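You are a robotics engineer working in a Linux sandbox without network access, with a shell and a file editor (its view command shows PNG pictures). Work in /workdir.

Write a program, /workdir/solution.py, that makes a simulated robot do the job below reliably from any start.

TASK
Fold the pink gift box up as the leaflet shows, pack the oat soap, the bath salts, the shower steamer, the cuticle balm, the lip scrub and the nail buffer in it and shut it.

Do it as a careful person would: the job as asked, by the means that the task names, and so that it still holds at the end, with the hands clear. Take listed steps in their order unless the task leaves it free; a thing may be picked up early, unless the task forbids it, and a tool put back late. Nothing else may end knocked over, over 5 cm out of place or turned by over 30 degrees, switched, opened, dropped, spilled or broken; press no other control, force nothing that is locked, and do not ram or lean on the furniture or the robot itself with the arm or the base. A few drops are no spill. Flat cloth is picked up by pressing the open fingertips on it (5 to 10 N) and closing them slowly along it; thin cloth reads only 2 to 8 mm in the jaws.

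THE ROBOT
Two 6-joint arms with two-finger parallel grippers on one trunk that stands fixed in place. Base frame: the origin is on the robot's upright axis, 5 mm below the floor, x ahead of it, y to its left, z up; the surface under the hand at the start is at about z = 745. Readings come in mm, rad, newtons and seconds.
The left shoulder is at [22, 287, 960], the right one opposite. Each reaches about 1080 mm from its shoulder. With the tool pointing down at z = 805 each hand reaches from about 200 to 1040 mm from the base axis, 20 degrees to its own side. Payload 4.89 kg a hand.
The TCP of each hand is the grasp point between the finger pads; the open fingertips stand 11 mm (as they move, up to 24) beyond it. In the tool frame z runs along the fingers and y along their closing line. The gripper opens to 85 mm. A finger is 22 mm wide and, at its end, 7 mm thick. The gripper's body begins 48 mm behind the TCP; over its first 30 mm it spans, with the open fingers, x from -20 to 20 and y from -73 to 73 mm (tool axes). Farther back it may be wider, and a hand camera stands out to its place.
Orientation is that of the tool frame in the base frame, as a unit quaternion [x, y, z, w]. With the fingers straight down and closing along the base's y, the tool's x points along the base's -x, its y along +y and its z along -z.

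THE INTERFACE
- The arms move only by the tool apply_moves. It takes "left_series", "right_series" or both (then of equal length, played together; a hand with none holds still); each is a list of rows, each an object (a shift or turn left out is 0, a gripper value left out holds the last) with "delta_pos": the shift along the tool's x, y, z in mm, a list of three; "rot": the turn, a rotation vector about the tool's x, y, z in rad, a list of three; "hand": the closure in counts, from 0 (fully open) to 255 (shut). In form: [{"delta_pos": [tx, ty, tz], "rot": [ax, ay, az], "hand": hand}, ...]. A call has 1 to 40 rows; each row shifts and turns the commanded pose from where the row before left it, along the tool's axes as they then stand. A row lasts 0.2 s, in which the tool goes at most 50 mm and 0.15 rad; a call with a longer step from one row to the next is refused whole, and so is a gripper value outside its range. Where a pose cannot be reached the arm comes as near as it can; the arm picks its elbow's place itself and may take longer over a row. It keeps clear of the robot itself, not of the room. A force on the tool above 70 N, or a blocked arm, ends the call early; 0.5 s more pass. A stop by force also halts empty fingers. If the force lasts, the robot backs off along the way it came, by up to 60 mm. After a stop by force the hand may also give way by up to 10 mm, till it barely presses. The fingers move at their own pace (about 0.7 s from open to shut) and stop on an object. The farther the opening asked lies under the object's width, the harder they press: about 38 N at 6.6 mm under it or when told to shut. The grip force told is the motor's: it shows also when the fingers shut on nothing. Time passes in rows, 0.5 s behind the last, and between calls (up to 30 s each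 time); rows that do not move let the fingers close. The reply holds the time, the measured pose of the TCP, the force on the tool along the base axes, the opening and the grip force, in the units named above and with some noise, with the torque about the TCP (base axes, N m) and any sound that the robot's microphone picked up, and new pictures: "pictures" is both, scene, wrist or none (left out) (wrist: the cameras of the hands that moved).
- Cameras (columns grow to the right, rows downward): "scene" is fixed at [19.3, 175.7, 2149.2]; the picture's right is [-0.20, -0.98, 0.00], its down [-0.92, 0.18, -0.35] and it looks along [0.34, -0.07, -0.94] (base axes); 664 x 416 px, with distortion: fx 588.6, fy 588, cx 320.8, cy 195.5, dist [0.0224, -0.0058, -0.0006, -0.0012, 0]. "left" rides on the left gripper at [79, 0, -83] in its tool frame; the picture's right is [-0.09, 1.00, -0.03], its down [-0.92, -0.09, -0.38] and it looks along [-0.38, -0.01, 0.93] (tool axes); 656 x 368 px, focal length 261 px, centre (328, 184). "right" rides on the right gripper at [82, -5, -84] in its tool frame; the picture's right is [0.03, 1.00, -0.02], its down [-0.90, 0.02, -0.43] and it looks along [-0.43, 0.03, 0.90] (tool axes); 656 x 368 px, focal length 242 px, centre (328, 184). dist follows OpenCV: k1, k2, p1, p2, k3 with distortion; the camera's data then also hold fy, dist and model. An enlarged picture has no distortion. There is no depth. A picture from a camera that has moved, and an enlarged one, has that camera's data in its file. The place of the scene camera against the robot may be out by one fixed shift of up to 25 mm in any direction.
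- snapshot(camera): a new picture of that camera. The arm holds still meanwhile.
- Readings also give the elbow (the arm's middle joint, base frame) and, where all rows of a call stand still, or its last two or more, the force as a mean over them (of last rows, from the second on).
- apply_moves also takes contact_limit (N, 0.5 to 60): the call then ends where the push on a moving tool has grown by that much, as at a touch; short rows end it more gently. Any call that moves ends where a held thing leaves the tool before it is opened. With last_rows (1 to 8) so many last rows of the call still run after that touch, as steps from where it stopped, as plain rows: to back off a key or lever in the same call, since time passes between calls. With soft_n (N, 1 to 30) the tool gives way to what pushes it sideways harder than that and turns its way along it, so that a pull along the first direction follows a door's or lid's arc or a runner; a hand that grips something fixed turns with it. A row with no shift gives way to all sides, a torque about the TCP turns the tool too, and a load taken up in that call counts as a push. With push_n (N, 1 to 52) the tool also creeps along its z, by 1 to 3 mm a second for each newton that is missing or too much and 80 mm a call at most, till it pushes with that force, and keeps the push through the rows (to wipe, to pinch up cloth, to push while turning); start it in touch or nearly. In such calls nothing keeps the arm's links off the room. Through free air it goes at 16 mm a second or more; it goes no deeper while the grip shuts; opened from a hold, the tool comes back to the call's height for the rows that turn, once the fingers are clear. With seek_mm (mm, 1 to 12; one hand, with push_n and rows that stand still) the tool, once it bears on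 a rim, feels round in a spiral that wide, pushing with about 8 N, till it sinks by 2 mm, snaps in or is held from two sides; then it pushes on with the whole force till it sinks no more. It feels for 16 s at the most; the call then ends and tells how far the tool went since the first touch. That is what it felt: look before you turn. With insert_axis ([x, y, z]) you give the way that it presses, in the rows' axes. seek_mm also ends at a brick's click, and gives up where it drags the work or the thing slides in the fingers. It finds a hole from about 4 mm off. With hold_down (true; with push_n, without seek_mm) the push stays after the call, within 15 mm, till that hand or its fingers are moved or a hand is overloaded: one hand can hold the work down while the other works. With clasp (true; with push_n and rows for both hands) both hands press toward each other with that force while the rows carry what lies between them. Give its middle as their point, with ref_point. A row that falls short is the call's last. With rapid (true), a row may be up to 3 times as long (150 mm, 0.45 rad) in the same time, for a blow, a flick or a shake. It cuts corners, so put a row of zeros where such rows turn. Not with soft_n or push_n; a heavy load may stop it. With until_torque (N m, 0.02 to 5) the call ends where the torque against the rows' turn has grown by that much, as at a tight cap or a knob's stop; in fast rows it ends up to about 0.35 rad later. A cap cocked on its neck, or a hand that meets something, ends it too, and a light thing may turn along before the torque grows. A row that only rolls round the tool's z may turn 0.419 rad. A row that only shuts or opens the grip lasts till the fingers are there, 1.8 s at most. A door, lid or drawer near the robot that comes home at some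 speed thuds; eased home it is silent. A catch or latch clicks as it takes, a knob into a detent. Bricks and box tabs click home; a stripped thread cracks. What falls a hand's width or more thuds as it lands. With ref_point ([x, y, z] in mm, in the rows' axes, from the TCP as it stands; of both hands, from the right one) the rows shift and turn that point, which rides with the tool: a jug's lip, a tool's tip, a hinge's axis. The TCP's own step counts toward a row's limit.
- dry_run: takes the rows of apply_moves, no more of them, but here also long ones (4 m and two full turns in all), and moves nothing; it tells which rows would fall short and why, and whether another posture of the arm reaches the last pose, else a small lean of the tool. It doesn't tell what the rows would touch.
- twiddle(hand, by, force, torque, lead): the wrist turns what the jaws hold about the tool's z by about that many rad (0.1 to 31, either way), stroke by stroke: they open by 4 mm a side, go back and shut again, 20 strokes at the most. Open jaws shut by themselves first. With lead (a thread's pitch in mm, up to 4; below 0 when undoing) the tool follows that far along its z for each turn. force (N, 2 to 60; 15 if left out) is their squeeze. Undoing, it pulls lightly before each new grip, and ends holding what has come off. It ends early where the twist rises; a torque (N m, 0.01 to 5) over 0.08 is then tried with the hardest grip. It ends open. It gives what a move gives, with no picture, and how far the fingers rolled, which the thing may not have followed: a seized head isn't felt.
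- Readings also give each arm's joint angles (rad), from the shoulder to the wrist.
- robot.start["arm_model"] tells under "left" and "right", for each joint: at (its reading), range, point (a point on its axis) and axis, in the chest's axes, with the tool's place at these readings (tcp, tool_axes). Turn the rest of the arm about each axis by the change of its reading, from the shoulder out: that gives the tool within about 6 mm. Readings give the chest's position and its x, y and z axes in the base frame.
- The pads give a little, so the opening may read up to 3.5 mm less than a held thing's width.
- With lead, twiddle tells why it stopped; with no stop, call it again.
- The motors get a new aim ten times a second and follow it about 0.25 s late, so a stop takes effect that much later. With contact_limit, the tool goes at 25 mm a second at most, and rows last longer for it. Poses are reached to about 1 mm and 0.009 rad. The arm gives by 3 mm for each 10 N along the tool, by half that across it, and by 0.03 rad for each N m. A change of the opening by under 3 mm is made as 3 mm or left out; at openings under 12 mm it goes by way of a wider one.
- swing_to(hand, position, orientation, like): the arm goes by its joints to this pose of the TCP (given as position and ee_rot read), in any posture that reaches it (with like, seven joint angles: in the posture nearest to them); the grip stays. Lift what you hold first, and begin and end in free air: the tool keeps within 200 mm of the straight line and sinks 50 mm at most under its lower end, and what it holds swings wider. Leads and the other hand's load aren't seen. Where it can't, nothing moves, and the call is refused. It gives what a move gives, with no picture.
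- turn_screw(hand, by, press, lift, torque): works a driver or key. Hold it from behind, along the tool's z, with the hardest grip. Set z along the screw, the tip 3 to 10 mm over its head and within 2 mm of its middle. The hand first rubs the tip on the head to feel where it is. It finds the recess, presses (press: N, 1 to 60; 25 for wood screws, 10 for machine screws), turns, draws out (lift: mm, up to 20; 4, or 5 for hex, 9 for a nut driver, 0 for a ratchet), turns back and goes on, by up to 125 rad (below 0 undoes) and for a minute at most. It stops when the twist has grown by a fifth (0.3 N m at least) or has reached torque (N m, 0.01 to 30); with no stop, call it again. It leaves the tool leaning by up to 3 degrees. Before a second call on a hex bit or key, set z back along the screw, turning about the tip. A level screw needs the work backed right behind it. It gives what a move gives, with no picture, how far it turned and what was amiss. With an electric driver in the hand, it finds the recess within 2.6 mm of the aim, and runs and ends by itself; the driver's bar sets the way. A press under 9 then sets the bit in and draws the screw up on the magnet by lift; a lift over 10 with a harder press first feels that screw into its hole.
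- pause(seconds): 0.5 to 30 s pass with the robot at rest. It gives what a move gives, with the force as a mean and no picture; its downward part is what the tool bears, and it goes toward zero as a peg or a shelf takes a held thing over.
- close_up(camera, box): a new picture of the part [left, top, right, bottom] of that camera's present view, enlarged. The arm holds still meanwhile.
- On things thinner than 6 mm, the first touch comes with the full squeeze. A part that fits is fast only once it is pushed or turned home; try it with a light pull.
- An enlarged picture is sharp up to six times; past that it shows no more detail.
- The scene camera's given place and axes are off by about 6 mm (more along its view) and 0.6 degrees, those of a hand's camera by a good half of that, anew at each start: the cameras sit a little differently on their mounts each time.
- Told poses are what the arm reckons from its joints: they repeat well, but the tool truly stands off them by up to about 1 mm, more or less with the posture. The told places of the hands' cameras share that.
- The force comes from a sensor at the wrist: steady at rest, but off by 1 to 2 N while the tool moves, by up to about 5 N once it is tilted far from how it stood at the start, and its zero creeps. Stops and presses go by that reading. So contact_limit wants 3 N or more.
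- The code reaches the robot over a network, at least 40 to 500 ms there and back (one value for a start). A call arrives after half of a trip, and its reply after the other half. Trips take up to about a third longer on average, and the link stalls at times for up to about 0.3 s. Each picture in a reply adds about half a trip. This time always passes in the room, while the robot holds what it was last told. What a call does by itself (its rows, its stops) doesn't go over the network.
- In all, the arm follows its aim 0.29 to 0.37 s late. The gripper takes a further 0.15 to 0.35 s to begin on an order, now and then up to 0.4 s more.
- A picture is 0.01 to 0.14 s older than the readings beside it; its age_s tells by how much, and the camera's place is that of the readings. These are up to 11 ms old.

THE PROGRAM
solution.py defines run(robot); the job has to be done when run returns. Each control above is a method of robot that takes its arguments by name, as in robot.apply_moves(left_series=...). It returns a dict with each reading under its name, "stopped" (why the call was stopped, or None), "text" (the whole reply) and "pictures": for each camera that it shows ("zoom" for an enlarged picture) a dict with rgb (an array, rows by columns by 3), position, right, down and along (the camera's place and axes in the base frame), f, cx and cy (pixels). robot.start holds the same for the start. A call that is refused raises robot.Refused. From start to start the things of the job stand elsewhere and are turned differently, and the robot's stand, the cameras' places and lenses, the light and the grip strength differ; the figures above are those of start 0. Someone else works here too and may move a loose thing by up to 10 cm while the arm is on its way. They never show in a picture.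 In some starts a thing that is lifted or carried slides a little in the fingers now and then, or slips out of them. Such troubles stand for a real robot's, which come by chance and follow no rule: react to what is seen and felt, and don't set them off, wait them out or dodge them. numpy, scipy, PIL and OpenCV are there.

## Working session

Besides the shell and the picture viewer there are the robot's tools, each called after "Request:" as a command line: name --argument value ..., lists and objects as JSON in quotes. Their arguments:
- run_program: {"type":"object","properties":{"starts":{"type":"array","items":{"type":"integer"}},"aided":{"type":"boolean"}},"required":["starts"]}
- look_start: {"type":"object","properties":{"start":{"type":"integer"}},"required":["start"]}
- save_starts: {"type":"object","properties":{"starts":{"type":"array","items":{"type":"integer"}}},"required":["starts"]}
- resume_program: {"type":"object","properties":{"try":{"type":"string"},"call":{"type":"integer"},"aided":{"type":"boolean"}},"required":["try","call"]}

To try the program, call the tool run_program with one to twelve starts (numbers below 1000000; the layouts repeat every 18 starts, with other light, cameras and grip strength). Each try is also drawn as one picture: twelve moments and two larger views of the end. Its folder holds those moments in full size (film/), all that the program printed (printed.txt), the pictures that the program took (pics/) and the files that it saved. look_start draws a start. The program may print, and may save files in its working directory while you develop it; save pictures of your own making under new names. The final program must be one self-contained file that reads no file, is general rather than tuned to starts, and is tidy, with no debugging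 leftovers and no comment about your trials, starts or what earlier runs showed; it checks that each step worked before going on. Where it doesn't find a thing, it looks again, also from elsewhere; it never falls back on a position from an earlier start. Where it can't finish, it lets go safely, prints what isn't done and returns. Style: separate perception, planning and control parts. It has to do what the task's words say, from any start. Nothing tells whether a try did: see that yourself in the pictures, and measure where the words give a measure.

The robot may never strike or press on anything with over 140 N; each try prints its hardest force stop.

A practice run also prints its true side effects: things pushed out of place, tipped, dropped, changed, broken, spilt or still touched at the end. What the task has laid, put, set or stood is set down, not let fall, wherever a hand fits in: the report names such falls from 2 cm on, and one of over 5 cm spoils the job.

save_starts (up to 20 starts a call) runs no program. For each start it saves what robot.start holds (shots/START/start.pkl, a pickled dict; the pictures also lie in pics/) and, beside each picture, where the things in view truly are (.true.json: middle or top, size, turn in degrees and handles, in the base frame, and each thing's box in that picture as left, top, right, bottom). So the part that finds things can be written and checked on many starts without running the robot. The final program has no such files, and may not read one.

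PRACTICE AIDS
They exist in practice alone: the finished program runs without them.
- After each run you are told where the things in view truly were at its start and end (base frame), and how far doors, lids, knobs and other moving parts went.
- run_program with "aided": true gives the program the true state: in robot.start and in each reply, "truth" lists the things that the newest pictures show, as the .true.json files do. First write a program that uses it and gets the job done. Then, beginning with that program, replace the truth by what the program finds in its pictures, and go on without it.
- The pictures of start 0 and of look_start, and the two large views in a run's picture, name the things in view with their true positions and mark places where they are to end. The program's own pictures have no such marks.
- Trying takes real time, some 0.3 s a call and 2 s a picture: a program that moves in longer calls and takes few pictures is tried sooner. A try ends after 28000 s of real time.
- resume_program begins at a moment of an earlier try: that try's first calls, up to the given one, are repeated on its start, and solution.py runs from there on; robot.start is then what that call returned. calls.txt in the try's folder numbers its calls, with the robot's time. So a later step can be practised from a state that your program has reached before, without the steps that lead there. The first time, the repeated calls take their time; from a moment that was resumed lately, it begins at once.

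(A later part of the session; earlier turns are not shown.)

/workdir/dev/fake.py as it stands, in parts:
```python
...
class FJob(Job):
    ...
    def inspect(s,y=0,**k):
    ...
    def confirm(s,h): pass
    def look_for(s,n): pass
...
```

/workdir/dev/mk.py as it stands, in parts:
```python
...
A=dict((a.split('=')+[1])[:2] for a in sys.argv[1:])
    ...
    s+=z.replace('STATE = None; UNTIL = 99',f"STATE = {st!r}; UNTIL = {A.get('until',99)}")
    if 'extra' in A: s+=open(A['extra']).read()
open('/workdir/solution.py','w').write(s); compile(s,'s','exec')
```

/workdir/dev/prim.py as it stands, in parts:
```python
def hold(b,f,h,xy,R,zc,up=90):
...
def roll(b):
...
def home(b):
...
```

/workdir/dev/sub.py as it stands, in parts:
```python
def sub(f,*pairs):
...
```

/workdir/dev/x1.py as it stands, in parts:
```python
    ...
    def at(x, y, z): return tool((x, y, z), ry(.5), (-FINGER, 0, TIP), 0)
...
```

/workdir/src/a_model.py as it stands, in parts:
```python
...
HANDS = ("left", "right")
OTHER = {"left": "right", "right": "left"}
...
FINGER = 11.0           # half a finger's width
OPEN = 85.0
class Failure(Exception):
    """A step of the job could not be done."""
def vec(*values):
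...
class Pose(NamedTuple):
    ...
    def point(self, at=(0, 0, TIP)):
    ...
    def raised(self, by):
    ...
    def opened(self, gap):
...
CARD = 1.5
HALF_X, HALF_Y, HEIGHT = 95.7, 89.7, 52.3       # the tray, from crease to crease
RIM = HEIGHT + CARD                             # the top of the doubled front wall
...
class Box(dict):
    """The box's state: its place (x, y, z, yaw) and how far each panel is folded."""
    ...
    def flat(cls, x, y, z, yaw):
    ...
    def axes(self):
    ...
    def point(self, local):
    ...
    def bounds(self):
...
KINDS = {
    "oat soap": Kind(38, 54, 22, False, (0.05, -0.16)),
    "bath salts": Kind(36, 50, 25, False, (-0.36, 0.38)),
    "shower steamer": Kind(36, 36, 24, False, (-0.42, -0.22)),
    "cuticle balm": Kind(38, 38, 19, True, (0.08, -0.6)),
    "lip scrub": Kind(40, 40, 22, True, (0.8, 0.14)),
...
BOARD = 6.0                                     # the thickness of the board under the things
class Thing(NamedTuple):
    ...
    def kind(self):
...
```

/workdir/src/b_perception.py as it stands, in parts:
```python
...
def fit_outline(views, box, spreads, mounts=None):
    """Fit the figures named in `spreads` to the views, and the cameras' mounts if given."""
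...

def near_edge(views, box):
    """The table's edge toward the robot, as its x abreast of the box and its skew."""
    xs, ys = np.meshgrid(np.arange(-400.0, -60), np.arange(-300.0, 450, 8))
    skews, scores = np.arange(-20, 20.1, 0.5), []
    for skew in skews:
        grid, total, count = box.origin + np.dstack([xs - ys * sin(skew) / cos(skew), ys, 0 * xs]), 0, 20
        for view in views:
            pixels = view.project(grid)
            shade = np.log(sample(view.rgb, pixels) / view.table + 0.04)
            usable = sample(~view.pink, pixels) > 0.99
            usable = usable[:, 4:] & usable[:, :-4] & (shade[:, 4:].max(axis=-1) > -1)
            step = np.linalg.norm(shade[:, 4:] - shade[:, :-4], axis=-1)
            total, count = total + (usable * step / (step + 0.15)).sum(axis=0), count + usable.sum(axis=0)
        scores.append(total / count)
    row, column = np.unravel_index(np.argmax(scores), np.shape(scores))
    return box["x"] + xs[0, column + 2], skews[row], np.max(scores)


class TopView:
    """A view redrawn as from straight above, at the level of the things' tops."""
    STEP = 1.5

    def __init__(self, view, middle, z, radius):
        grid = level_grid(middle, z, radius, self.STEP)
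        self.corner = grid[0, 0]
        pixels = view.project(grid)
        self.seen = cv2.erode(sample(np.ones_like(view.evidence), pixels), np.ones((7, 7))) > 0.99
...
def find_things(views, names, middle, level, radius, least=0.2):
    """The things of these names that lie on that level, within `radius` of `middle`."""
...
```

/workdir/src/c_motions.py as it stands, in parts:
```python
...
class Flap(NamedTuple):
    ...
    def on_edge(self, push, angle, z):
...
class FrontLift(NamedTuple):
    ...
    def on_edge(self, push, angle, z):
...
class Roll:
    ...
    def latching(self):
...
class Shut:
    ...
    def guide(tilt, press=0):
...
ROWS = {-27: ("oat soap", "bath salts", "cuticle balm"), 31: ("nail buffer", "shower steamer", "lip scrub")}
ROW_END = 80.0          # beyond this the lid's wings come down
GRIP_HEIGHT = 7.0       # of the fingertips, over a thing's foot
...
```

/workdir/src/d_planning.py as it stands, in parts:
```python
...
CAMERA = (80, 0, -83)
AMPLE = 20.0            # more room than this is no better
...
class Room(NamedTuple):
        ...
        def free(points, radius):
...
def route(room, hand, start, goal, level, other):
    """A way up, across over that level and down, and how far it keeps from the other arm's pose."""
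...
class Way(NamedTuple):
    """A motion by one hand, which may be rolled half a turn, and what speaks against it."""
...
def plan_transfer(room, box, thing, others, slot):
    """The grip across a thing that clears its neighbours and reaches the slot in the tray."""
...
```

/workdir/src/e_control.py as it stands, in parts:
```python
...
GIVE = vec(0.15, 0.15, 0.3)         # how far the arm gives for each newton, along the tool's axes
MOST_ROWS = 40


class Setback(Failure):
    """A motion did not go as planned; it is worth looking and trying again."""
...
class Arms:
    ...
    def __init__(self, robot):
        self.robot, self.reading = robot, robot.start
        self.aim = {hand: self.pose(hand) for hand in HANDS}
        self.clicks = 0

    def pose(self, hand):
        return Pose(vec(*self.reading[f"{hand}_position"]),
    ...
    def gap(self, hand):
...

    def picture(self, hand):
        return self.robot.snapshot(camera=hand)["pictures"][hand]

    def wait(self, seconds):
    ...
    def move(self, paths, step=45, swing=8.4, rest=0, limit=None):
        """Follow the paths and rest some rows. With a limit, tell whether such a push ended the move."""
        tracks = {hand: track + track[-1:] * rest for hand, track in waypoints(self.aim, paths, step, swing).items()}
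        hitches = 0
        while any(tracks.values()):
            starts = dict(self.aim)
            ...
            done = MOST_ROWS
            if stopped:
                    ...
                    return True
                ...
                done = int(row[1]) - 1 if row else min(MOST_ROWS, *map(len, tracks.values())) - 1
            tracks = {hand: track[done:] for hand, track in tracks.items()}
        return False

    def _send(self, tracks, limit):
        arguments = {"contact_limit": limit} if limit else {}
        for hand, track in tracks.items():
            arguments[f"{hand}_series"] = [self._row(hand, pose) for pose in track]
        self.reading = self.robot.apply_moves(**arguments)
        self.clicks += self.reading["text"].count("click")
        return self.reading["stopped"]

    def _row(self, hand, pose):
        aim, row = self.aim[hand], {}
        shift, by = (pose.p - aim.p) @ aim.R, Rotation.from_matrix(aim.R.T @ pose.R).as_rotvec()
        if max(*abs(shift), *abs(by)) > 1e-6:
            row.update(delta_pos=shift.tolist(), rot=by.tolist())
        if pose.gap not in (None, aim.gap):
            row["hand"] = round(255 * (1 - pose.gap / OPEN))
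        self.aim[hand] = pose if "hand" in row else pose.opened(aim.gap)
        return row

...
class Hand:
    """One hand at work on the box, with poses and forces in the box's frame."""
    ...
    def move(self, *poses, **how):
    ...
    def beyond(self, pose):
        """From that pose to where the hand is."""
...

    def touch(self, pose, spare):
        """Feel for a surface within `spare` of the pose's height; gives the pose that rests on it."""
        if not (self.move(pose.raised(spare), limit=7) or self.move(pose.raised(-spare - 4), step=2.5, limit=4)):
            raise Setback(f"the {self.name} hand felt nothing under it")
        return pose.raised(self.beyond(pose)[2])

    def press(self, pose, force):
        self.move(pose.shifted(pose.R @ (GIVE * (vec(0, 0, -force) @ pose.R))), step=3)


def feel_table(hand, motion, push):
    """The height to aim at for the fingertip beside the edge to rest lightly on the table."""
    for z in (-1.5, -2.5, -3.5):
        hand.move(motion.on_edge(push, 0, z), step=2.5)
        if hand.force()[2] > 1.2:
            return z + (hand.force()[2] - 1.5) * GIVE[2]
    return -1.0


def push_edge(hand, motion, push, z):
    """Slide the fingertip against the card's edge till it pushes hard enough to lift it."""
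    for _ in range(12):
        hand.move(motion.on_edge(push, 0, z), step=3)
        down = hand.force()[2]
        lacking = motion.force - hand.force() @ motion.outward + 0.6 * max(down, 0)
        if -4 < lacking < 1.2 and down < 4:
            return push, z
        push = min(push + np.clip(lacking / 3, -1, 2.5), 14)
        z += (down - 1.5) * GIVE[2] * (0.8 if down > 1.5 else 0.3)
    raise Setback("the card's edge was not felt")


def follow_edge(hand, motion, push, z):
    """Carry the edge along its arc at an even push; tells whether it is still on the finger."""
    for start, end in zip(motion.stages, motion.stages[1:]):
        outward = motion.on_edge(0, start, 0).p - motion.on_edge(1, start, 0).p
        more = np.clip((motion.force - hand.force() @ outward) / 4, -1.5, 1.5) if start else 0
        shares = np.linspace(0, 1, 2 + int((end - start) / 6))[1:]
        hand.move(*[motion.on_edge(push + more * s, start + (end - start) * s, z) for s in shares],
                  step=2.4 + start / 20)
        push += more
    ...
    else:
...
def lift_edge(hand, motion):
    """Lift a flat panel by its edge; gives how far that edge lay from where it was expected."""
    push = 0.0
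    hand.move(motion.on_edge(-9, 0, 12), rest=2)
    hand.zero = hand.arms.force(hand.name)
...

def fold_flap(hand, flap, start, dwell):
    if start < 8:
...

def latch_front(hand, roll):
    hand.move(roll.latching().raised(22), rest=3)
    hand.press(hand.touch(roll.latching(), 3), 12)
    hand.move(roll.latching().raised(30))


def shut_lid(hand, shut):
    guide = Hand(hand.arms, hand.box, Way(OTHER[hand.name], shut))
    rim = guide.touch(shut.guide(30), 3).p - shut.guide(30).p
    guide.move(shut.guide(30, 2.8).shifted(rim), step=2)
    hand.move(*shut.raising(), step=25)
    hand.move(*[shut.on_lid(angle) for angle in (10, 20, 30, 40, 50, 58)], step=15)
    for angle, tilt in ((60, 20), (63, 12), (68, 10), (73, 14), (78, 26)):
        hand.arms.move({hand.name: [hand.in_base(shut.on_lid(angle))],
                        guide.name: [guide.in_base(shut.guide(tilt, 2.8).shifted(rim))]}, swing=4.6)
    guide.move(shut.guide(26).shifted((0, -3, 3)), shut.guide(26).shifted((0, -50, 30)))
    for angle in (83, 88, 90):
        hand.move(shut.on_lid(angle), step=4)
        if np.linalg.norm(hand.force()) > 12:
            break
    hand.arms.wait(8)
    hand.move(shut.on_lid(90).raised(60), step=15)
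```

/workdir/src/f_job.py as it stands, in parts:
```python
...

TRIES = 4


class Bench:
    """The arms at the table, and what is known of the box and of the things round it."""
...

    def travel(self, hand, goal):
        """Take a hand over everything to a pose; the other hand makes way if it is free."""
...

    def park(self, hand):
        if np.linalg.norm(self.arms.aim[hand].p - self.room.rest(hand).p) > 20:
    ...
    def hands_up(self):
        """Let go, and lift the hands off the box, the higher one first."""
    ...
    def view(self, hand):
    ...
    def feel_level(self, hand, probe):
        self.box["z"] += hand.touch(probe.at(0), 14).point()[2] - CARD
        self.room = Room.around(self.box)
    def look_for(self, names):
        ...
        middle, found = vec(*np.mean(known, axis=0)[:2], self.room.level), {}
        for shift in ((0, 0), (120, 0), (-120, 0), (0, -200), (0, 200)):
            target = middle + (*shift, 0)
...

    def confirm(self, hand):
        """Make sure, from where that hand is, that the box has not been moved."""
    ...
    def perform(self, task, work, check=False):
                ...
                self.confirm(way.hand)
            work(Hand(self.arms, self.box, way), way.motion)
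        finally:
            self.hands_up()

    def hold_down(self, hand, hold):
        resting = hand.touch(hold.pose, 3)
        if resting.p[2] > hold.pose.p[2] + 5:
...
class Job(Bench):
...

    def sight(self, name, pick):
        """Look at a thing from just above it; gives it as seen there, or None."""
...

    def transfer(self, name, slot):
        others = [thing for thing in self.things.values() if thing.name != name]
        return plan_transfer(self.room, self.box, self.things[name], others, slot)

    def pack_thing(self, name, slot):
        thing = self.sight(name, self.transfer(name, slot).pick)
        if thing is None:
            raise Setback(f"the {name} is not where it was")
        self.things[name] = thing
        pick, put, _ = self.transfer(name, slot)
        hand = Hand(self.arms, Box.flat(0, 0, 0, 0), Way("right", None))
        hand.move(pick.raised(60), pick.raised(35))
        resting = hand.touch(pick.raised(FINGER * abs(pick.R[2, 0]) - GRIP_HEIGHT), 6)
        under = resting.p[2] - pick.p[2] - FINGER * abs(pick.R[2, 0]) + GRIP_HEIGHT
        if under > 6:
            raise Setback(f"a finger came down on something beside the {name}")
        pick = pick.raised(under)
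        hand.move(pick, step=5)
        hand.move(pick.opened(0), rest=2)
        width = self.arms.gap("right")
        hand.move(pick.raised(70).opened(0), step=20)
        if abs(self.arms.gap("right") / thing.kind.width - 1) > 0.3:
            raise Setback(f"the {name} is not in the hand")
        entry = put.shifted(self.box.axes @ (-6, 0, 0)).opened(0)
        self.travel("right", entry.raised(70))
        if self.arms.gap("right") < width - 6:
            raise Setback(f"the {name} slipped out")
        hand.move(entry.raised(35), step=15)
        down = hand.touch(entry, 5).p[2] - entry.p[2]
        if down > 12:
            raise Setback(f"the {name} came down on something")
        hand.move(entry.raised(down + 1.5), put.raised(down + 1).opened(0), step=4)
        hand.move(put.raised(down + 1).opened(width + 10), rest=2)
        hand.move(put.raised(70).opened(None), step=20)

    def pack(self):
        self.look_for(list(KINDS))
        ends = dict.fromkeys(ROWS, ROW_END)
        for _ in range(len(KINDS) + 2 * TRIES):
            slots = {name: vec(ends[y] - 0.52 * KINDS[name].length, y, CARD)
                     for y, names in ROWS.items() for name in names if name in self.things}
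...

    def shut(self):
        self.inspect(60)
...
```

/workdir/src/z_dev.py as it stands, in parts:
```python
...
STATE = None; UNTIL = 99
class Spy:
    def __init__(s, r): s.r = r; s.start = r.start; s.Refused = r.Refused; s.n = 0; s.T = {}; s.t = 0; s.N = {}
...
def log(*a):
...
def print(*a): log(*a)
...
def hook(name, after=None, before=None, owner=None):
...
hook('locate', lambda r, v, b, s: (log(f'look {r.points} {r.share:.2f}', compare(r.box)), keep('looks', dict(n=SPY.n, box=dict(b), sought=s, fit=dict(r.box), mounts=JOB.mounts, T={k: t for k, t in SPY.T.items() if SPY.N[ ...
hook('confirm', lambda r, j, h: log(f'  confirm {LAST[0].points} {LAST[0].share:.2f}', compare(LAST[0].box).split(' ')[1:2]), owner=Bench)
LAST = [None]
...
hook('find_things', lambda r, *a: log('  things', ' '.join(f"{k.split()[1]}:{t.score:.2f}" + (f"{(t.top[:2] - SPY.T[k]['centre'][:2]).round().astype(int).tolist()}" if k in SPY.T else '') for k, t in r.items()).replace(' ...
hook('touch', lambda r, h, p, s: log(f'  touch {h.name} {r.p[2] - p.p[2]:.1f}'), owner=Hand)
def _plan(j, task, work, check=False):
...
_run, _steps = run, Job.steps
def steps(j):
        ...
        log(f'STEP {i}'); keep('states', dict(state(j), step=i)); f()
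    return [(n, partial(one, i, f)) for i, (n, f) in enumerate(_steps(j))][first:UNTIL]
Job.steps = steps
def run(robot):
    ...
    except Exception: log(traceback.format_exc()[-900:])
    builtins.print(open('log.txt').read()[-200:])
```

```bash
cd /workdir && grep -v "  STOP" runs/063_start24/log.txt | cut -d' ' -f2- | cut -c1-220| head -20; grep "  STOP" runs/063_start24/log.txt | sed -E 's/@.*row ([0-9]+).* at ([0-9]+) N.*/ r\1 \2/' | tr '\n' ';'
```

```text
  touch left -5.1
z 736.9049219559778
308 235 r309 {'step': 2} 0.7 [1.0 -0.1] [0.6 0.6] [0.6 0.7] [1.0 0.6] [0.7 -0.1] [0.8 0.7] [0.7 0.7] [0.9 0.3]
308 235 r309 {'step': 2} 0.2 [0.0 0.2] [0.0 0.1] [0.0 -0.1] [0.0 0.2] [0.0 0.1] [0.0 0.0]
308 235 r309 {'step': 0.6} 0.2 [0.1 0.0] [0.0 0.1] [0.1 0.2] [0.0 -0.1] [0.2 0.4] [0.1 0.0]
308 235 r309 {'step': 0.4} 0 s70 N s94 N up s110 N s70 N s70 N s70 N
308 235 r309 {'step': 1} 0 s70 N s70 N s70 N s70 N s85 N
308 235 r309 {'step': 1, 'limit': 4} 0 2 -0 9 s70 N 0 up
117 r9 70;121 r13 94;122 r1 70;126 r8 110;130 r8 70;134 r11 70;138 r13 70;144 r5 70;148 r4 70;152 r4 70;156 r6 70;160 r6 85;178 r4 70;183 r1 80;
```

```bash
cd /workdir; cat dev/sub.py; python3 - <<'E'
exec(open('dev/sub.py').read())
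s=open('src/b_perception.py').read(); i=s.index('def near_edge'); j=s.index('class TopView')
open('dev/near_edge.py','w').write(s[i:j]); open('src/b_perception.py','w').write(s[:i]+s[j:])
E
cat dev/fake.py dev/fakeall.sh
```

```text
def sub(f,*pairs):
    import glob
    p=glob.glob(f'/workdir/src/{f}_*.py')[0]; s=open(p).read()
    for a,b in zip(pairs[::2],pairs[1::2]):
        if isinstance(a,tuple):
            i=s.index(a[0]); j=s.index(a[1],i+1) if a[1] else len(s); s=s[:i]+b+s[j:]
        else:
            assert a in s,a; s=s.replace(a,b)
    open(p,'w').write(s)
exec(open('/workdir/dev/ld.py').read())
V='-v' in sys.argv
class FakeRobot:
    Refused=KeyError
    def __init__(s,n): s.start=start(n)
class FArms(Arms):
    job=None; worst={}; rows=0
    def move(s,paths,step=45,swing=8.4,rest=0,limit=None):
        tr=waypoints(s.aim,paths,step,swing); s.rows+=len(next(iter(tr.values())))+3+rest
        for h,t in tr.items():
            a=Arm(h,*stack(t)); o=s.aim[OTHER[h]]
            for k,v in (('room',s.job.room.margin(a).min()),('clear',a.clearance(Arm(OTHER[h],o.p,o.R)) if len(tr)==1 else 99)):
                s.worst[k]=min(s.worst.get(k,99),v)
                if V and v<3:
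                    O=Arm(OTHER[h],o.p,o.R); As=[Arm(h,q.p,q.R) for q in t]
                    i=int(np.argmin([s.job.room.margin(x) if k=='room' else x.clearance(O) for x in As])); x=As[i]
                    D=np.linalg.norm(x.balls[:,None]-O.balls,axis=-1)
                    s.job.out.append(f"  {k} {v:.0f} {h} row{i}/{len(t)} p{x.p.round()} yaw{x.yaw:.0f} slack{x.slack:.0f} other{o.p.round()} limbs{D.min()-100:.0f}{np.unravel_index(D.argmin(),D.shape)[0]},{np.unravel_index(D.argmin(),D.shape)[1]} hh{x.distance(O.points(HAND_EDGES)):.0f} hb{x.distance(O.balls[1:])-50:.0f} bh{O.distance(x.balls[1:])-50:.0f}")
        for h,t in tr.items(): s.aim[h]=t[-1]
        return False
class FJob(Job):
    def __init__(s,n):
        Job.__init__(s,FakeRobot(n)); s.arms=FArms(FakeRobot(n)); s.arms.job=s; s.arms.clicks=1; s.out=[]
        s.box=tbox(n); T=truth(n)
        s.things={k:Thing(k,vec(*T[k]['centre'][:2],T[k]['foot_top_z'][1]),T[k]['yaw']+90,1,1) for k in KINDS if k in T}
        s.room=Room.around(s.box)._replace(things=np.array([t.top for t in s.things.values()]))
        s.room=s.room._replace(far=max(s.room.far,FOOT[n%18]-35))
        for h in HANDS: s.arms.aim[h]=s.room.rest(h)
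    def inspect(s,y=0,**k):
        s.park('right')
        s.travel('left',viewpoint(s.room,'left',s.box.point((0,y,0)),320))
    def confirm(s,h): pass
    def look_for(s,n): pass
    def hold_down(s,hand,hold):
        hand.move(hold.pose)
        if hold.pose.point()[1] > HALF_Y: s.box = s.box.but(LID_FLAT)
    def perform(s,task,work,check=False):
        p=plan_task(s.room,s.box,task); place=getattr(work,'keywords',{}).get('place')
        def w(hand,m):
            hand.move(*m.poses())
            if place: hand.box=place; hand.move(*m.poses()[::-1])
        Job.perform(s,task,w,check)
        W=s.arms.worst; t=f"{type(p.way.motion).__name__}{'' if not place else [round(place[k]-s.box[k]) for k in PLACE]}:{p.way.hand[0]}{'f'*p.way.flipped}{p.margin:.0f}"
        if V and p.hold: t+=f" hold{np.round(p.hold.pose.point()[:2]).tolist()} to{bearing(-p.hold.pose.R[:,2]):.0f}/{np.degrees(np.arccos(-p.hold.pose.R[2,2])):.0f} cam{bearing(p.hold.pose.R[:,0]):.0f}"
        if min(W.values())<min(p.margin-3,5): t+=f"(r{W['room']:.0f} c{W['clear']:.0f})"
        s.out.append(t); W.clear()
    def pack_thing(s,name,slot):
        t=s.transfer(name,slot); s.out.append(f"{name.split()[1]}{t.score:.0f}/{np.degrees(np.arccos(-t.put.R[2,2])):.0f}")
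        s.travel('right',t.pick.raised(60)); s.travel('right',t.put.raised(60))
FOOT=json.load(open('/workdir/dev/foot.json'))
if __name__=='__main__':
  for n in [int(a) for a in sys.argv[1:] if a!='-v'] or range(18):
    t=time.time(); j=FJob(n)
    try:
        for name,f in j.steps()[1:]: f()
    except Failure as e: j.out.append(f'FAIL {e}')
    print(n,('\n' if V else ' ').join(j.out).replace(', ',','),f'{time.time()-t:.0f}s rows={j.arms.rows}',flush=True)
cd /workdir; (python3 dev/fake.py 0 1 2 3 4 5 6 7 8 > /tmp/o1 2>&1 &  python3 dev/fake.py 9 10 11 12 13 14 15 16 17 > /tmp/o2 2>&1; wait); cat /tmp/o1 /tmp/o2 | uniq | sed -E 's/(Flap|Fork|Pinch|FrontLift|Roll|Shut):([lr]f?)(20|1[0-9]) /\2 /g; s/[a-z]+(6[5-9]|7[0-9])\/0 //g; s/Pinch\[/[/g'
```

```bash
cd /workdir && cp -r src src_055 && python3 - <<'E'
exec(open('dev/sub.py').read())
sub('e',
'''        self.clicks = 0

''','''        self.asked_gap = dict.fromkeys(HANDS, OPEN)
        self.clicks = 0

''',
'''    def picture(self''','''    def holds(self, hand):
        return self.asked_gap[hand] == 0 and self.gap(hand) > 12

    def picture(self''',
'''            tracks = {hand: track[done:] for hand, track in tracks.items()}
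        return False
''','''            tracks = {hand: track[done:] for hand, track in tracks.items()}
        self._check_arrival(paths)
        return False

    def _check_arrival(self, hands):
        """A row out of reach leaves the arm keeping another pose than it was told."""
        def astray(hand):
            offsets = [self.pose(hand).point(at) - self.aim[hand].point(at) for at in ((0, 0, 0), CAMERA)]
            return np.linalg.norm(offsets, axis=1).max() > 4 + 0.7 * np.linalg.norm(self.force(hand))

        if any(map(astray, hands)):
            self.wait(0.5)
        short = {hand: self.pose(hand) for hand in hands if astray(hand)}
        if short:
            self.aim.update(short)
            raise Setback("an arm fell short of its goal")
''',
'''            row["hand"] = round(255 * (1 - pose.gap / OPEN))
''','''            row["hand"], self.asked_gap[hand] = round(255 * (1 - pose.gap / OPEN)), pose.gap
''',
('    def touch(self, pose','def follow_edge'),
'''    def touch(self, pose, spare):
        """Feel for a surface, slowly within `spare` of the pose's height; gives how far over that it lies."""
        if not (self.move(pose.raised(spare), limit=7) or self.move(pose.raised(-spare - 4), step=1.8, limit=4)):
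            raise Setback(f"the {self.name} hand felt nothing under it")
        return self.beyond(pose)[2]

    def press(self, pose, force):
        """From a pose in touch, press straight down with that force."""
        for gain in (1, 1.5, 1.5):
            excess = self.force() - (0, 0, force)
            if np.linalg.norm(excess) < 0.2 * force:
                break
            pose = pose.shifted(pose.R @ (gain * GIVE * (excess @ pose.R)))
            self.move(pose, step=3)


def feel_table(hand, motion, push):
    """The table's height beside the card's edge, or a little under the card if that overhangs."""
    for z in (-1, -2, -3):
        hand.move(motion.on_edge(push, 0, z), step=1)
        if hand.force()[2] > 1.5:
            return hand.beyond(motion.on_edge(push, 0, 0))[2]
    return -1.0


def push_edge(hand, motion, push, table):
    """Bring the fingertip against the card's edge till it pushes hard enough to lift it, or give None.

    The tip hovers just over the table, since it would jam and judder if it slid on it.
    """
    z, touches = table + 0.4, 0
    hand.move(motion.on_edge(push - STANDOFF, 0, z + 1.5), motion.on_edge(push - 3, 0, z + 1.5), step=3)
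    while push < 12 and touches < 6:
        hand.move(motion.on_edge(push, 0, z), step=2)
        ahead, down = hand.force() @ motion.outward, hand.force()[2]
        if ahead > motion.force - 1.2:
            return push, z
        touches += ahead > 4
        height = hand.beyond(motion.on_edge(push, 0, table))[2]
        z += 0.35 * (down - 0.5) if down > 1.5 else min(0, 0.4 - height)
        push += np.clip((motion.force - ahead) / 3, 0.7, 2)
    return (push, z) if touches == 6 else None


''',
('    push = 0.0\n    hand.move(motion.on_edge(-9, 0, 12)','def fold_flap'),
'''    start = -1.0
    hand.move(motion.on_edge(-9, 0, 12), rest=2)
    hand.zero = hand.arms.force(hand.name)
    for _ in range(8):
        hand.move(motion.on_edge(start - 12, 0, 12), motion.on_edge(start - STANDOFF, 0, 3), step=25)
        pushing = push_edge(hand, motion, start, feel_table(hand, motion, start - STANDOFF))
        if pushing:
            offset = hand.beyond(motion.on_edge(0, 0, 0))
            if follow_edge(hand, motion, *pushing):
                return motion.outward * (offset @ motion.outward) + (0, 0, max(offset[2], -1))
            start = -2 - offset @ motion.outward
    raise Setback("the card's edge kept slipping off the finger")


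''',
'''MOST_ROWS = 40
''','''MOST_ROWS = 40
STANDOFF = 8.0                      # a fingertip comes down so far from the card's edge
''',
('def latch_front','def shut_lid'),
'''def latch_front(hand, roll):
    """Press on the wall's top, harder each time, till both tabs of the inner wall have clicked home."""
    hand.move(roll.latching().raised(22), rest=3)
    resting = roll.latching().raised(hand.touch(roll.latching(), 3))
    for force in (12, 25, 45):
        hand.press(resting, force)
        hand.move(resting)
        if hand.arms.clicks >= 2:
            break
    hand.move(roll.latching().raised(30))


def pick_up(hand, pick, width):
    """Feel the ground on both sides of a thing, grip it and lift it; gives the pose that it was gripped in."""
    hand.move(pick.raised(60), pick.raised(35))
    ground = hand.touch(pick.raised(FINGER * abs(pick.R[2, 0]) - GRIP_HEIGHT), 6)
    if ground > 6:
        raise Setback("a finger came down on something")
    grip = pick.raised(ground)
    hand.move(grip, step=5)
    hand.move(grip.opened(0), rest=2)
    if abs(hand.arms.gap(hand.name) / width - 1) > 0.25:
        hand.move(grip, rest=2)
        raise Setback("the grip was amiss")
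    hand.move(grip.raised(45).opened(0), step=20)
    return grip


def put_down(hand, put, back):
    """Lower the held thing a little way back from its place, move it there just over the ground and let go."""
    for distance in (6, 16, 26):
        entry = put.shifted(distance * back).opened(0)
        hand.move(entry.raised(35), step=15)
        if not hand.arms.holds(hand.name):
            raise Setback("the thing slipped out")
        ground = hand.touch(entry, 5)
        if ground < 14:
            hand.move(entry.raised(ground + 1.5), put.raised(ground + 1).opened(0), step=4)
            hand.move(put.raised(ground + 1).opened(hand.arms.gap(hand.name) + 10), rest=2)
            hand.move(put.raised(70).opened(None), step=20)
            return
        hand.move(entry.raised(35), step=15)
    raise Setback("the thing came down on something")


''',
'''    rim = guide.touch(shut.guide(30), 3).p - shut.guide(30).p
    guide.move(shut.guide(30, 2.8).shifted(rim), step=2)
''','''    rim = guide.touch(shut.guide(30), 3)
    guide.move(shut.guide(30, 2.8).raised(rim), step=2)
''',
"shut.guide(tilt, 2.8).shifted(rim)","shut.guide(tilt, 2.8).raised(rim)")
sub('f',
('    def travel(self','    def park'),
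'''    def travel(self, hand, goal, height=None):
        """Take a hand over everything, or at that height, to a pose; the other hand makes way if it is free."""
        level = self.room.level + height if height else max(self.box.bounds()[1][2], self.room.level + RIM) + 25
        other = OTHER[hand]
        for last_try in (False, False, True):
            path, clearance = route(self.room, hand, self.arms.aim[hand], goal, level, self.arms.aim[other])
            if clearance < AMPLE and not self.busy:
                self.busy = {hand}
                self.park(other)
                self.busy = set()
                path, clearance = route(self.room, hand, self.arms.aim[hand], goal, level, self.arms.aim[other])
            if clearance <= 0:
                raise Setback(f"the {hand} hand has no free way")
            try:
                return self.arms.move({hand: path}, rest=1)
            except Setback:
                if last_try:
                    raise

''',
'hand.touch(probe.at(0), 14).point()[2] - CARD','hand.touch(probe.at(0), 14) - CARD',
'''            work(Hand(self.arms, self.box, way), way.motion)
        finally:
''','''            work(Hand(self.arms, self.box, way), way.motion)
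        except Setback:
            self.arms.move({way.hand: [self.arms.aim[way.hand].opened(20)]}, rest=2)
            raise
        finally:
''',
('        resting = hand.touch(hold.pose, 3)','        if hold.pose.point()[1] > HALF_Y'),
'''        height = hand.touch(hold.pose, 3)
        if height > 5:
            raise Setback("the holding hand did not come down on flat card")
        hand.press(hold.pose.raised(height), hold.force)
''',
('    def sight(self','    def shut('),
'''    def transfer(self, name, slot):
        others = [thing for thing in self.things.values() if thing.name != name]
        return plan_transfer(self.room, self.box, self.things[name], others, slot)

    def sight(self, name, slot):
        """Look at a thing from just above it, to renew its place."""
        pick = self.transfer(name, slot).pick
        self.travel("right", pick.shifted(-75 * pick.R[:, 2]), CARRYING)
        found = find_things([self.view("right")], [name], self.things[name].top, self.room.level + BOARD, 25)
        if not found:
            raise Setback("it is not where it was")
        self.things.update(found)

    def pack_thing(self, name, slot):
        """Take a thing to its slot in the tray, or else back to where it was."""
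        self.sight(name, slot)
        pick, put, _ = self.transfer(name, slot)
        hand, back = Hand(self.arms, BASE, Way("right", None)), -self.box.axes[:, 0]
        grip = pick_up(hand, pick, self.things[name].kind.width)
        try:
            self.travel("right", put.raised(CARRYING - GRIP_HEIGHT).opened(0), CARRYING)
            self.confirm("right", strict=True)
            put_down(hand, put, back)
        except Setback:
            if self.arms.holds("right"):
                self.travel("right", grip.raised(45).opened(0), CARRYING)
                put_down(hand, grip, 0 * back)
            raise

    def pack(self):
        self.look_for(list(KINDS))
        ends = dict.fromkeys(ROWS, ROW_END)
        for _ in range(len(KINDS) + 2 * TRIES):
            slots = {name: vec(ends[y] - 0.52 * KINDS[name].length, y, CARD)
                     for y, names in ROWS.items() for name in names if name in self.things}
            name = max(slots, key=lambda n: self.transfer(n, slots[n]).score)
            try:
                self.pack_thing(name, slots[name])
                del self.things[name]
                ends[slots[name][1]] -= 1.04 * KINDS[name].length + 5
            except Setback as setback:
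                print(f"setback with the {name}: {setback}")
                self.hands_up()
                self.inspect()
                self.park("left")
                self.look_for(list(self.things))
            if not self.things:
                return
        raise Failure(f"not packed: {', '.join(self.things)}")

''',
('    def confirm(self','    def perform'),
'''    def confirm(self, hand, strict=False):
        """Make sure, from where that hand is, that the box has not been moved, or else only a little."""
        rocked = self.box["floor"] > 0
        fit = fit_outline([self.view(hand)], self.box, {"x": 6, "y": 6, "yaw": 1.5, "floor": 5 if rocked else 0.1})
        shifted = fit.good and np.linalg.norm(fit.box.origin - self.box.origin) > 6
        if fit.share < 0.4 or (strict and shifted):
            raise Setback("the box is not where it was")
        if shifted or (fit.good and rocked):
            self.box = fit.box

''',
'''TRIES = 4
''','''TRIES = 4
BASE = Box.flat(0, 0, 0, 0)                 # for a hand that works in the base frame
CARRYING = RIM + GRIP_HEIGHT + 14           # the fingertips' height while they carry a thing
''')
sub('z',"lambda r, j, h: log(f'  confirm","lambda r, j, h, **k: log(f'  confirm","{r.p[2] - p.p[2]:.1f}","{r:.1f}",
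"hook('touch'","hook('press', lambda r, h, p, f: log(f'  press {h.force().round()}'), owner=Hand)\nhook('touch'",
"[first:UNTIL]","[first:UNTIL] if not ONLY else [(n, partial(one, i, f)) for i, (n, f) in enumerate(_steps(j)) if i in ONLY]",
"class Spy:","ONLY = None\nclass Spy:")
s=open('dev/mk.py').read().replace("    if 'extra' in A","    if 'only' in A: s=s.replace('ONLY = None',f\"ONLY = [{A['only']}]\")\n    if 'extra' in A"); open('dev/mk.py','w').write(s)
s=open('dev/fake.py').read().replace("def confirm(s,h): pass","def confirm(s,h,**k): pass"); open('dev/fake.py','w').write(s)
E
sed -n '/^def push_edge/,/^def follow_edge/p' src/e_control.py | head -5; python3 dev/mk.py only=0,7
```

```text
def push_edge(hand, motion, push, table):
    """Bring the fingertip against the card's edge till it pushes hard enough to lift it, or give None.

    The tip hovers just over the table, since it would jam and judder if it slid on it.
    """
```

```bash
cd /workdir && python3 - <<'E'
exec(open('dev/sub.py').read())
sub('f','''                self.park("left")
                self.look_for''','''                self.look_for''',
'''        for shift in ((0, 0), (120, 0)''','''        self.park("left")
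        for shift in ((0, 0), (120, 0)''')
sub('z',"builtins.print(open('log.txt').read()[-200:])","builtins.print([l[:90] for l in open('log.txt') if 'setback' in l or 'not done' in l or 'Error' in l][:4])")
E
python3 dev/mk.py only=0,7; python3 dev/fake.py 9
```

```text
9 Flap:l20 Pinch[-40,0,-8]:l20 Flap:lf20 Fork:r20 Fork:r20 FrontLift:r20 Pinch:l20 Pinch:l20 Roll:r20 Fork:l11 Fork:l20 Pinch[0,-40,0]:l20 Pinch:r20 Flap:lf20 Flap:l20 Flap:l20 balm73/0 scrub73/0 salts72/0 steamer72/0 soap72/0 buffer72/0 Shut:l20 4s rows=1715
```

Request:
run_program --starts '[100,101,104,105,106,107,108,109,111,112]' --aided true

```text
start 100: the program ran to its end; ended at 68 s after 37 calls; force stops 0; side effects: none; picture: runs/064_start100/film.png
truly, at the start (base frame, mm): pink gift box middle [707.0, 205.0, 748.0], turned -8.0 degrees; oat soap middle [740.0, -108.0, 765.0], turned 16.0 degrees; pink gift box inside top [708.0, 207.0, 749.0], turned -8.0 degrees; bath salts middle [755.0, -177.0, 766.0], turned -102.0 degrees; shower steamer middle [828.0, -150.0, 765.0], turned -88.0 degrees; cuticle balm middle [812.0, -98.0, 763.0], turned -102.0 degrees; lip scrub middle [919.0, -70.0, 764.0], turned 43.0 degrees; nail buffer middle [892.0, -165.0, 764.0], turned -146.0 degrees; pink gift box left back ear middle [602.0, 335.0, 748.0], turned to 0.0 degrees (shut 90.0, open 0.0); pink gift box left side middle [586.0, 222.0, 748.0], turned to -0.0 degrees (shut 90.0, open 0.0); pink gift box back wall middle [723.0, 320.0, 748.0], turned to -0.0 degrees (shut 90.0, open 0.0); pink gift box left lid wing middle [626.0, 450.0, 748.0], turned to 0.0 degrees (shut 90.0, open 0.0); pink gift box left front ear middle [571.0, 106.0, 748.0], turned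 to -0.0 degrees (shut 90.0, open 0.0); pink gift box lid middle [737.0, 431.0, 748.0], turned to 0.0 degrees (shut 90.0, open 0.0); pink gift box front wall middle [692.0, 91.0, 748.0], turned to -0.0 degrees (shut 90.0, open 0.0); pink gift box inner wall middle [685.0, 35.0, 748.0], turned to -0.0 degrees (shut 90.0, open 0.0)
truly, at the end (base frame, mm): pink gift box middle [707.0, 205.0, 748.0], turned -8.0 degrees; oat soap middle [740.0, -108.0, 765.0], turned 16.0 degrees; pink gift box inside top [708.0, 207.0, 749.0], turned -8.0 degrees; bath salts middle [755.0, -177.0, 766.0], turned -102.0 degrees; shower steamer middle [828.0, -150.0, 765.0], turned -88.0 degrees; cuticle balm middle [812.0, -98.0, 763.0], turned -102.0 degrees; lip scrub middle [919.0, -70.0, 764.0], turned 43.0 degrees; nail buffer middle [892.0, -165.0, 764.0], turned -146.0 degrees; gift board middle [823.0, -129.0, 750.0], turned -85.0 degrees; pink gift box inner wall middle [685.0, 35.0, 748.0], turned to -0.0 degrees (shut 90.0, open 0.0); coral towel middle [947.0, -360.0, 769.0], its own corners [[911.0, -245.0, 753.0], [868.0, -351.0, 754.0], [843.0, -470.0, 755.0], [941.0, -266.0, 790.0]], 29% lying open; pink gift box wall top middle [689.0, 63.0, 748.0], turned to -0.0 degrees (shut 90.0, open 0.0); pink gift box right front ear middle [813.0, 74.0, 748.0], turned to 0.0 degrees (shut 90.0, open 0.0); pink gift box front wall middle [692.0, 91.0, 748.0], turned to 0.0 degrees (shut 90.0, open 0.0); pink gift box left front ear middle [572.0, 106.0, 748.0], turned to 0.0 degrees (shut 90.0, open 0.0); pink gift box left lid wing middle [626.0, 450.0, 748.0], turned to 0.0 degrees (shut 90.0, open 0.0)
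truly, parts that move: pink gift box left back ear turns from 90 (shut) to 0 (open) degrees: 0 at the start, 0 to 0 on the way, 0 at the end; pink gift box left side turns from 90 (shut) to 0 (open) degrees: -0 at the start, -0 to -0 on the way, 0 at the end; pink gift box back wall turns from 90 (shut) to 0 (open) degrees: -0 at the start, -0 to -0 on the way, 0 at the end; pink gift box left lid wing turns from 90 (shut) to 0 (open) degrees: 0 at the start, 0 to 0 on the way, 0 at the end; pink gift box left front ear turns from 90 (shut) to 0 (open) degrees: -0 at the start, -0 to -0 on the way, 0 at the end; pink gift box lid turns from 90 (shut) to 0 (open) degrees: 0 at the start, 0 to 0 on the way, -0 at the end; pink gift box front wall turns from 90 (shut) to 0 (open) degrees: -0 at the start, -0 to -0 on the way, 0 at the end; pink gift box inner wall turns from 90 (shut) to 0 (open) degrees: -0 at the start, -0 to -0 on the way, -0 at the end
['ValueError: zero-size array to reduction operation minimum which has no identity\n']

start 101: the program ran to its end; ended at 54 s after 29 calls; force stops 0; side effects: none; picture: runs/064_start101/film.png
truly, at the start (base frame, mm): pink gift box middle [420.0, 267.0, 734.0], turned -2.0 degrees; oat soap middle [278.0, 14.0, 749.0], turned 98.0 degrees; pink gift box inside top [420.0, 268.0, 735.0], turned -2.0 degrees; bath salts middle [292.0, -81.0, 751.0], turned -6.0 degrees; shower steamer middle [374.0, 17.0, 751.0], turned -8.0 degrees; cuticle balm middle [346.0, -77.0, 748.0], turned -128.0 degrees; lip scrub middle [448.0, -21.0, 749.0], turned -39.0 degrees; nail buffer middle [460.0, -74.0, 750.0], turned 115.0 degrees; pink gift box right back ear middle [546.0, 378.0, 734.0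], turned to 0.0 degrees (shut 90.0, open 0.0); pink gift box right lid wing middle [541.0, 495.0, 734.0], turned to 0.0 degrees (shut 90.0, open 0.0); gift box leaflet middle [712.0, 248.0, 866.0], turned -90.0 degrees; coral towel middle [589.0, -270.0, 755.0], its own corners [[549.0, -157.0, 739.0], [510.0, -264.0, 740.0], [489.0, -383.0, 741.0], [581.0, -176.0, 776.0]], 29% lying open; pink gift box lid middle [427.0, 495.0, 734.0], turned to 0.0 degrees (shut 90.0, open 0.0); pink gift box back wall middle [424.0, 383.0, 734.0], turned to -0.0 degrees (shut 90.0, open 0.0); pink gift box right side middle [542.0, 263.0, 734.0], turned to 0.0 degrees (shut 90.0, open 0.0); gift board middle [370.0, -43.0, 736.0], turned -90.0 degrees
truly, at the end (base frame, mm): pink gift box middle [420.0, 267.0, 734.0], turned -2.0 degrees; oat soap middle [278.0, 14.0, 749.0], turned 98.0 degrees; pink gift box inside top [420.0, 268.0, 735.0], turned -2.0 degrees; bath salts middle [292.0, -81.0, 751.0], turned -6.0 degrees; shower steamer middle [374.0, 17.0, 751.0], turned -8.0 degrees; cuticle balm middle [346.0, -77.0, 748.0], turned -128.0 degrees; lip scrub middle [448.0, -21.0, 749.0], turned -39.0 degrees; nail buffer middle [460.0, -74.0, 750.0], turned 115.0 degrees; gift board middle [370.0, -43.0, 736.0], turned -90.0 degrees; coral towel middle [589.0, -270.0, 755.0], its own corners [[549.0, -157.0, 739.0], [510.0, -264.0, 740.0], [489.0, -383.0, 741.0], [581.0, -176.0, 776.0]], 29% lying open; pink gift box inner wall middle [415.0, 95.0, 734.0], turned to -0.0 degrees (shut 90.0, open 0.0); pink gift box wall top middle [416.0, 123.0, 734.0], turned to -0.0 degrees (shut 90.0, open 0.0); pink gift box front wall middle [417.0, 152.0, 734.0], turned to 0.0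 degrees (shut 90.0, open 0.0); pink gift box right front ear middle [538.0, 147.0, 734.0], turned to 0.0 degrees (shut 90.0, open 0.0); pink gift box left front ear middle [295.0, 155.0, 734.0], turned to 0.0 degrees (shut 90.0, open 0.0); pink gift box right lid wing middle [541.0, 495.0, 734.0], turned to 0.0 degrees (shut 90.0, open 0.0)
truly, parts that move: pink gift box right back ear turns from 90 (shut) to 0 (open) degrees: 0 at the start, 0 to 0 on the way, 0 at the end; pink gift box right lid wing turns from 90 (shut) to 0 (open) degrees: 0 at the start, 0 to 0 on the way, 0 at the end; pink gift box lid turns from 90 (shut) to 0 (open) degrees: 0 at the start, 0 to 0 on the way, -0 at the end; pink gift box back wall turns from 90 (shut) to 0 (open) degrees: -0 at the start, -0 to -0 on the way, 0 at the end; pink gift box right side turns from 90 (shut) to 0 (open) degrees: 0 at the start, 0 to 0 on the way, 0 at the end; pink gift box right front ear turns from 90 (shut) to 0 (open) degrees: -0 at the start, -0 to -0 on the way, 0 at the end; pink gift box front wall turns from 90 (shut) to 0 (open) degrees: -0 at the start, -0 to -0 on the way, 0 at the end; pink gift box left side turns from 90 (shut) to 0 (open) degrees: 0 at the start, 0 to 0 on the way, 0 at the end
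['ValueError: zero-size array to reduction operation minimum which has no identity\n']

start 104: the program ran to its end; ended at 56 s after 29 calls; force stops 0; side effects: none; picture: runs/064_start104/film.png
truly, at the start (base frame, mm): pink gift box middle [383.0, 185.0, 742.0], turned -12.0 degrees; oat soap middle [314.0, -64.0, 758.0], turned 99.0 degrees; pink gift box inside top [383.0, 186.0, 743.0], turned -12.0 degrees; bath salts middle [296.0, -124.0, 759.0], turned -55.0 degrees; shower steamer middle [500.0, -114.0, 758.0], turned -29.0 degrees; cuticle balm middle [377.0, -142.0, 756.0], turned -129.0 degrees; lip scrub middle [394.0, -73.0, 757.0], turned 99.0 degrees; nail buffer middle [461.0, -168.0, 758.0], turned -67.0 degrees; gift box leaflet middle [721.0, 200.0, 874.0], turned -82.0 degrees; coral towel middle [621.0, -360.0, 763.0], its own corners [[579.0, -247.0, 747.0], [542.0, -356.0, 747.0], [523.0, -475.0, 748.0], [611.0, -266.0, 784.0]], 29% lying open; pink gift box right back ear middle [526.0, 271.0, 742.0], turned to 0.0 degrees (shut 90.0, open 0.0); pink gift box right lid wing middle [543.0, 387.0, 742.0], turned to 0.0 degrees (shut 90.0, open 0.0); pink gift box right side middle [502.0, 159.0, 742.0], turned to 0.0 degrees (shut 90.0, open 0.0); pink gift box back wall middle [408.0, 298.0, 742.0], turned to -0.0 degrees (shut 90.0, open 0.0); pink gift box lid middle [432.0, 407.0, 742.0], turned to 0.0 degrees (shut 90.0, open 0.0); pink gift box right front ear middle [477.0, 45.0, 742.0], turned to -0.0 degrees (shut 90.0, open 0.0)
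truly, at the end (base frame, mm): pink gift box middle [383.0, 185.0, 742.0], turned -12.0 degrees; oat soap middle [314.0, -64.0, 758.0], turned 99.0 degrees; pink gift box inside top [383.0, 186.0, 743.0], turned -12.0 degrees; bath salts middle [296.0, -124.0, 759.0], turned -55.0 degrees; shower steamer middle [500.0, -114.0, 758.0], turned -29.0 degrees; cuticle balm middle [377.0, -142.0, 756.0], turned -129.0 degrees; lip scrub middle [394.0, -73.0, 757.0], turned 99.0 degrees; nail buffer middle [461.0, -168.0, 758.0], turned -67.0 degrees; gift board middle [394.0, -122.0, 744.0], turned -103.0 degrees; pink gift box inner wall middle [346.0, 17.0, 742.0], turned to 0.0 degrees (shut 90.0, open 0.0); pink gift box right front ear middle [477.0, 45.0, 742.0], turned to -0.0 degrees (shut 90.0, open 0.0); pink gift box wall top middle [352.0, 44.0, 742.0], turned to 0.0 degrees (shut 90.0, open 0.0); coral towel middle [621.0, -360.0, 763.0], its own corners [[579.0, -247.0, 747.0], [542.0, -356.0, 747.0], [523.0, -475.0, 748.0], [611.0, -266.0, 784.0]], 29% lying open; pink gift box front wall middle [358.0, 72.0, 742.0], turned to -0.0 degrees (shut 90.0, open 0.0); pink gift box right side middle [502.0, 159.0, 742.0], turned to 0.0 degrees (shut 90.0, open 0.0); pink gift box left front ear middle [239.0, 97.0, 742.0], turned to -0.0 degrees (shut 90.0, open 0.0)
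truly, parts that move: pink gift box right back ear turns from 90 (shut) to 0 (open) degrees: 0 at the start, 0 to 0 on the way, 0 at the end; pink gift box right lid wing turns from 90 (shut) to 0 (open) degrees: 0 at the start, 0 to 0 on the way, 0 at the end; pink gift box right side turns from 90 (shut) to 0 (open) degrees: 0 at the start, 0 to 0 on the way, 0 at the end; pink gift box back wall turns from 90 (shut) to 0 (open) degrees: -0 at the start, -0 to -0 on the way, 0 at the end; pink gift box lid turns from 90 (shut) to 0 (open) degrees: 0 at the start, 0 to 0 on the way, -0 at the end; pink gift box right front ear turns from 90 (shut) to 0 (open) degrees: -0 at the start, -0 to -0 on the way, -0 at the end; pink gift box lid flap turns from 90 (shut) to 0 (open) degrees: 0 at the start, 0 to 0 on the way, 0 at the end; pink gift box front wall turns from 90 (shut) to 0 (open) degrees: -0 at the start, -0 to -0 on the way, -0 at the end
['ValueError: zero-size array to reduction operation minimum which has no identity\n']

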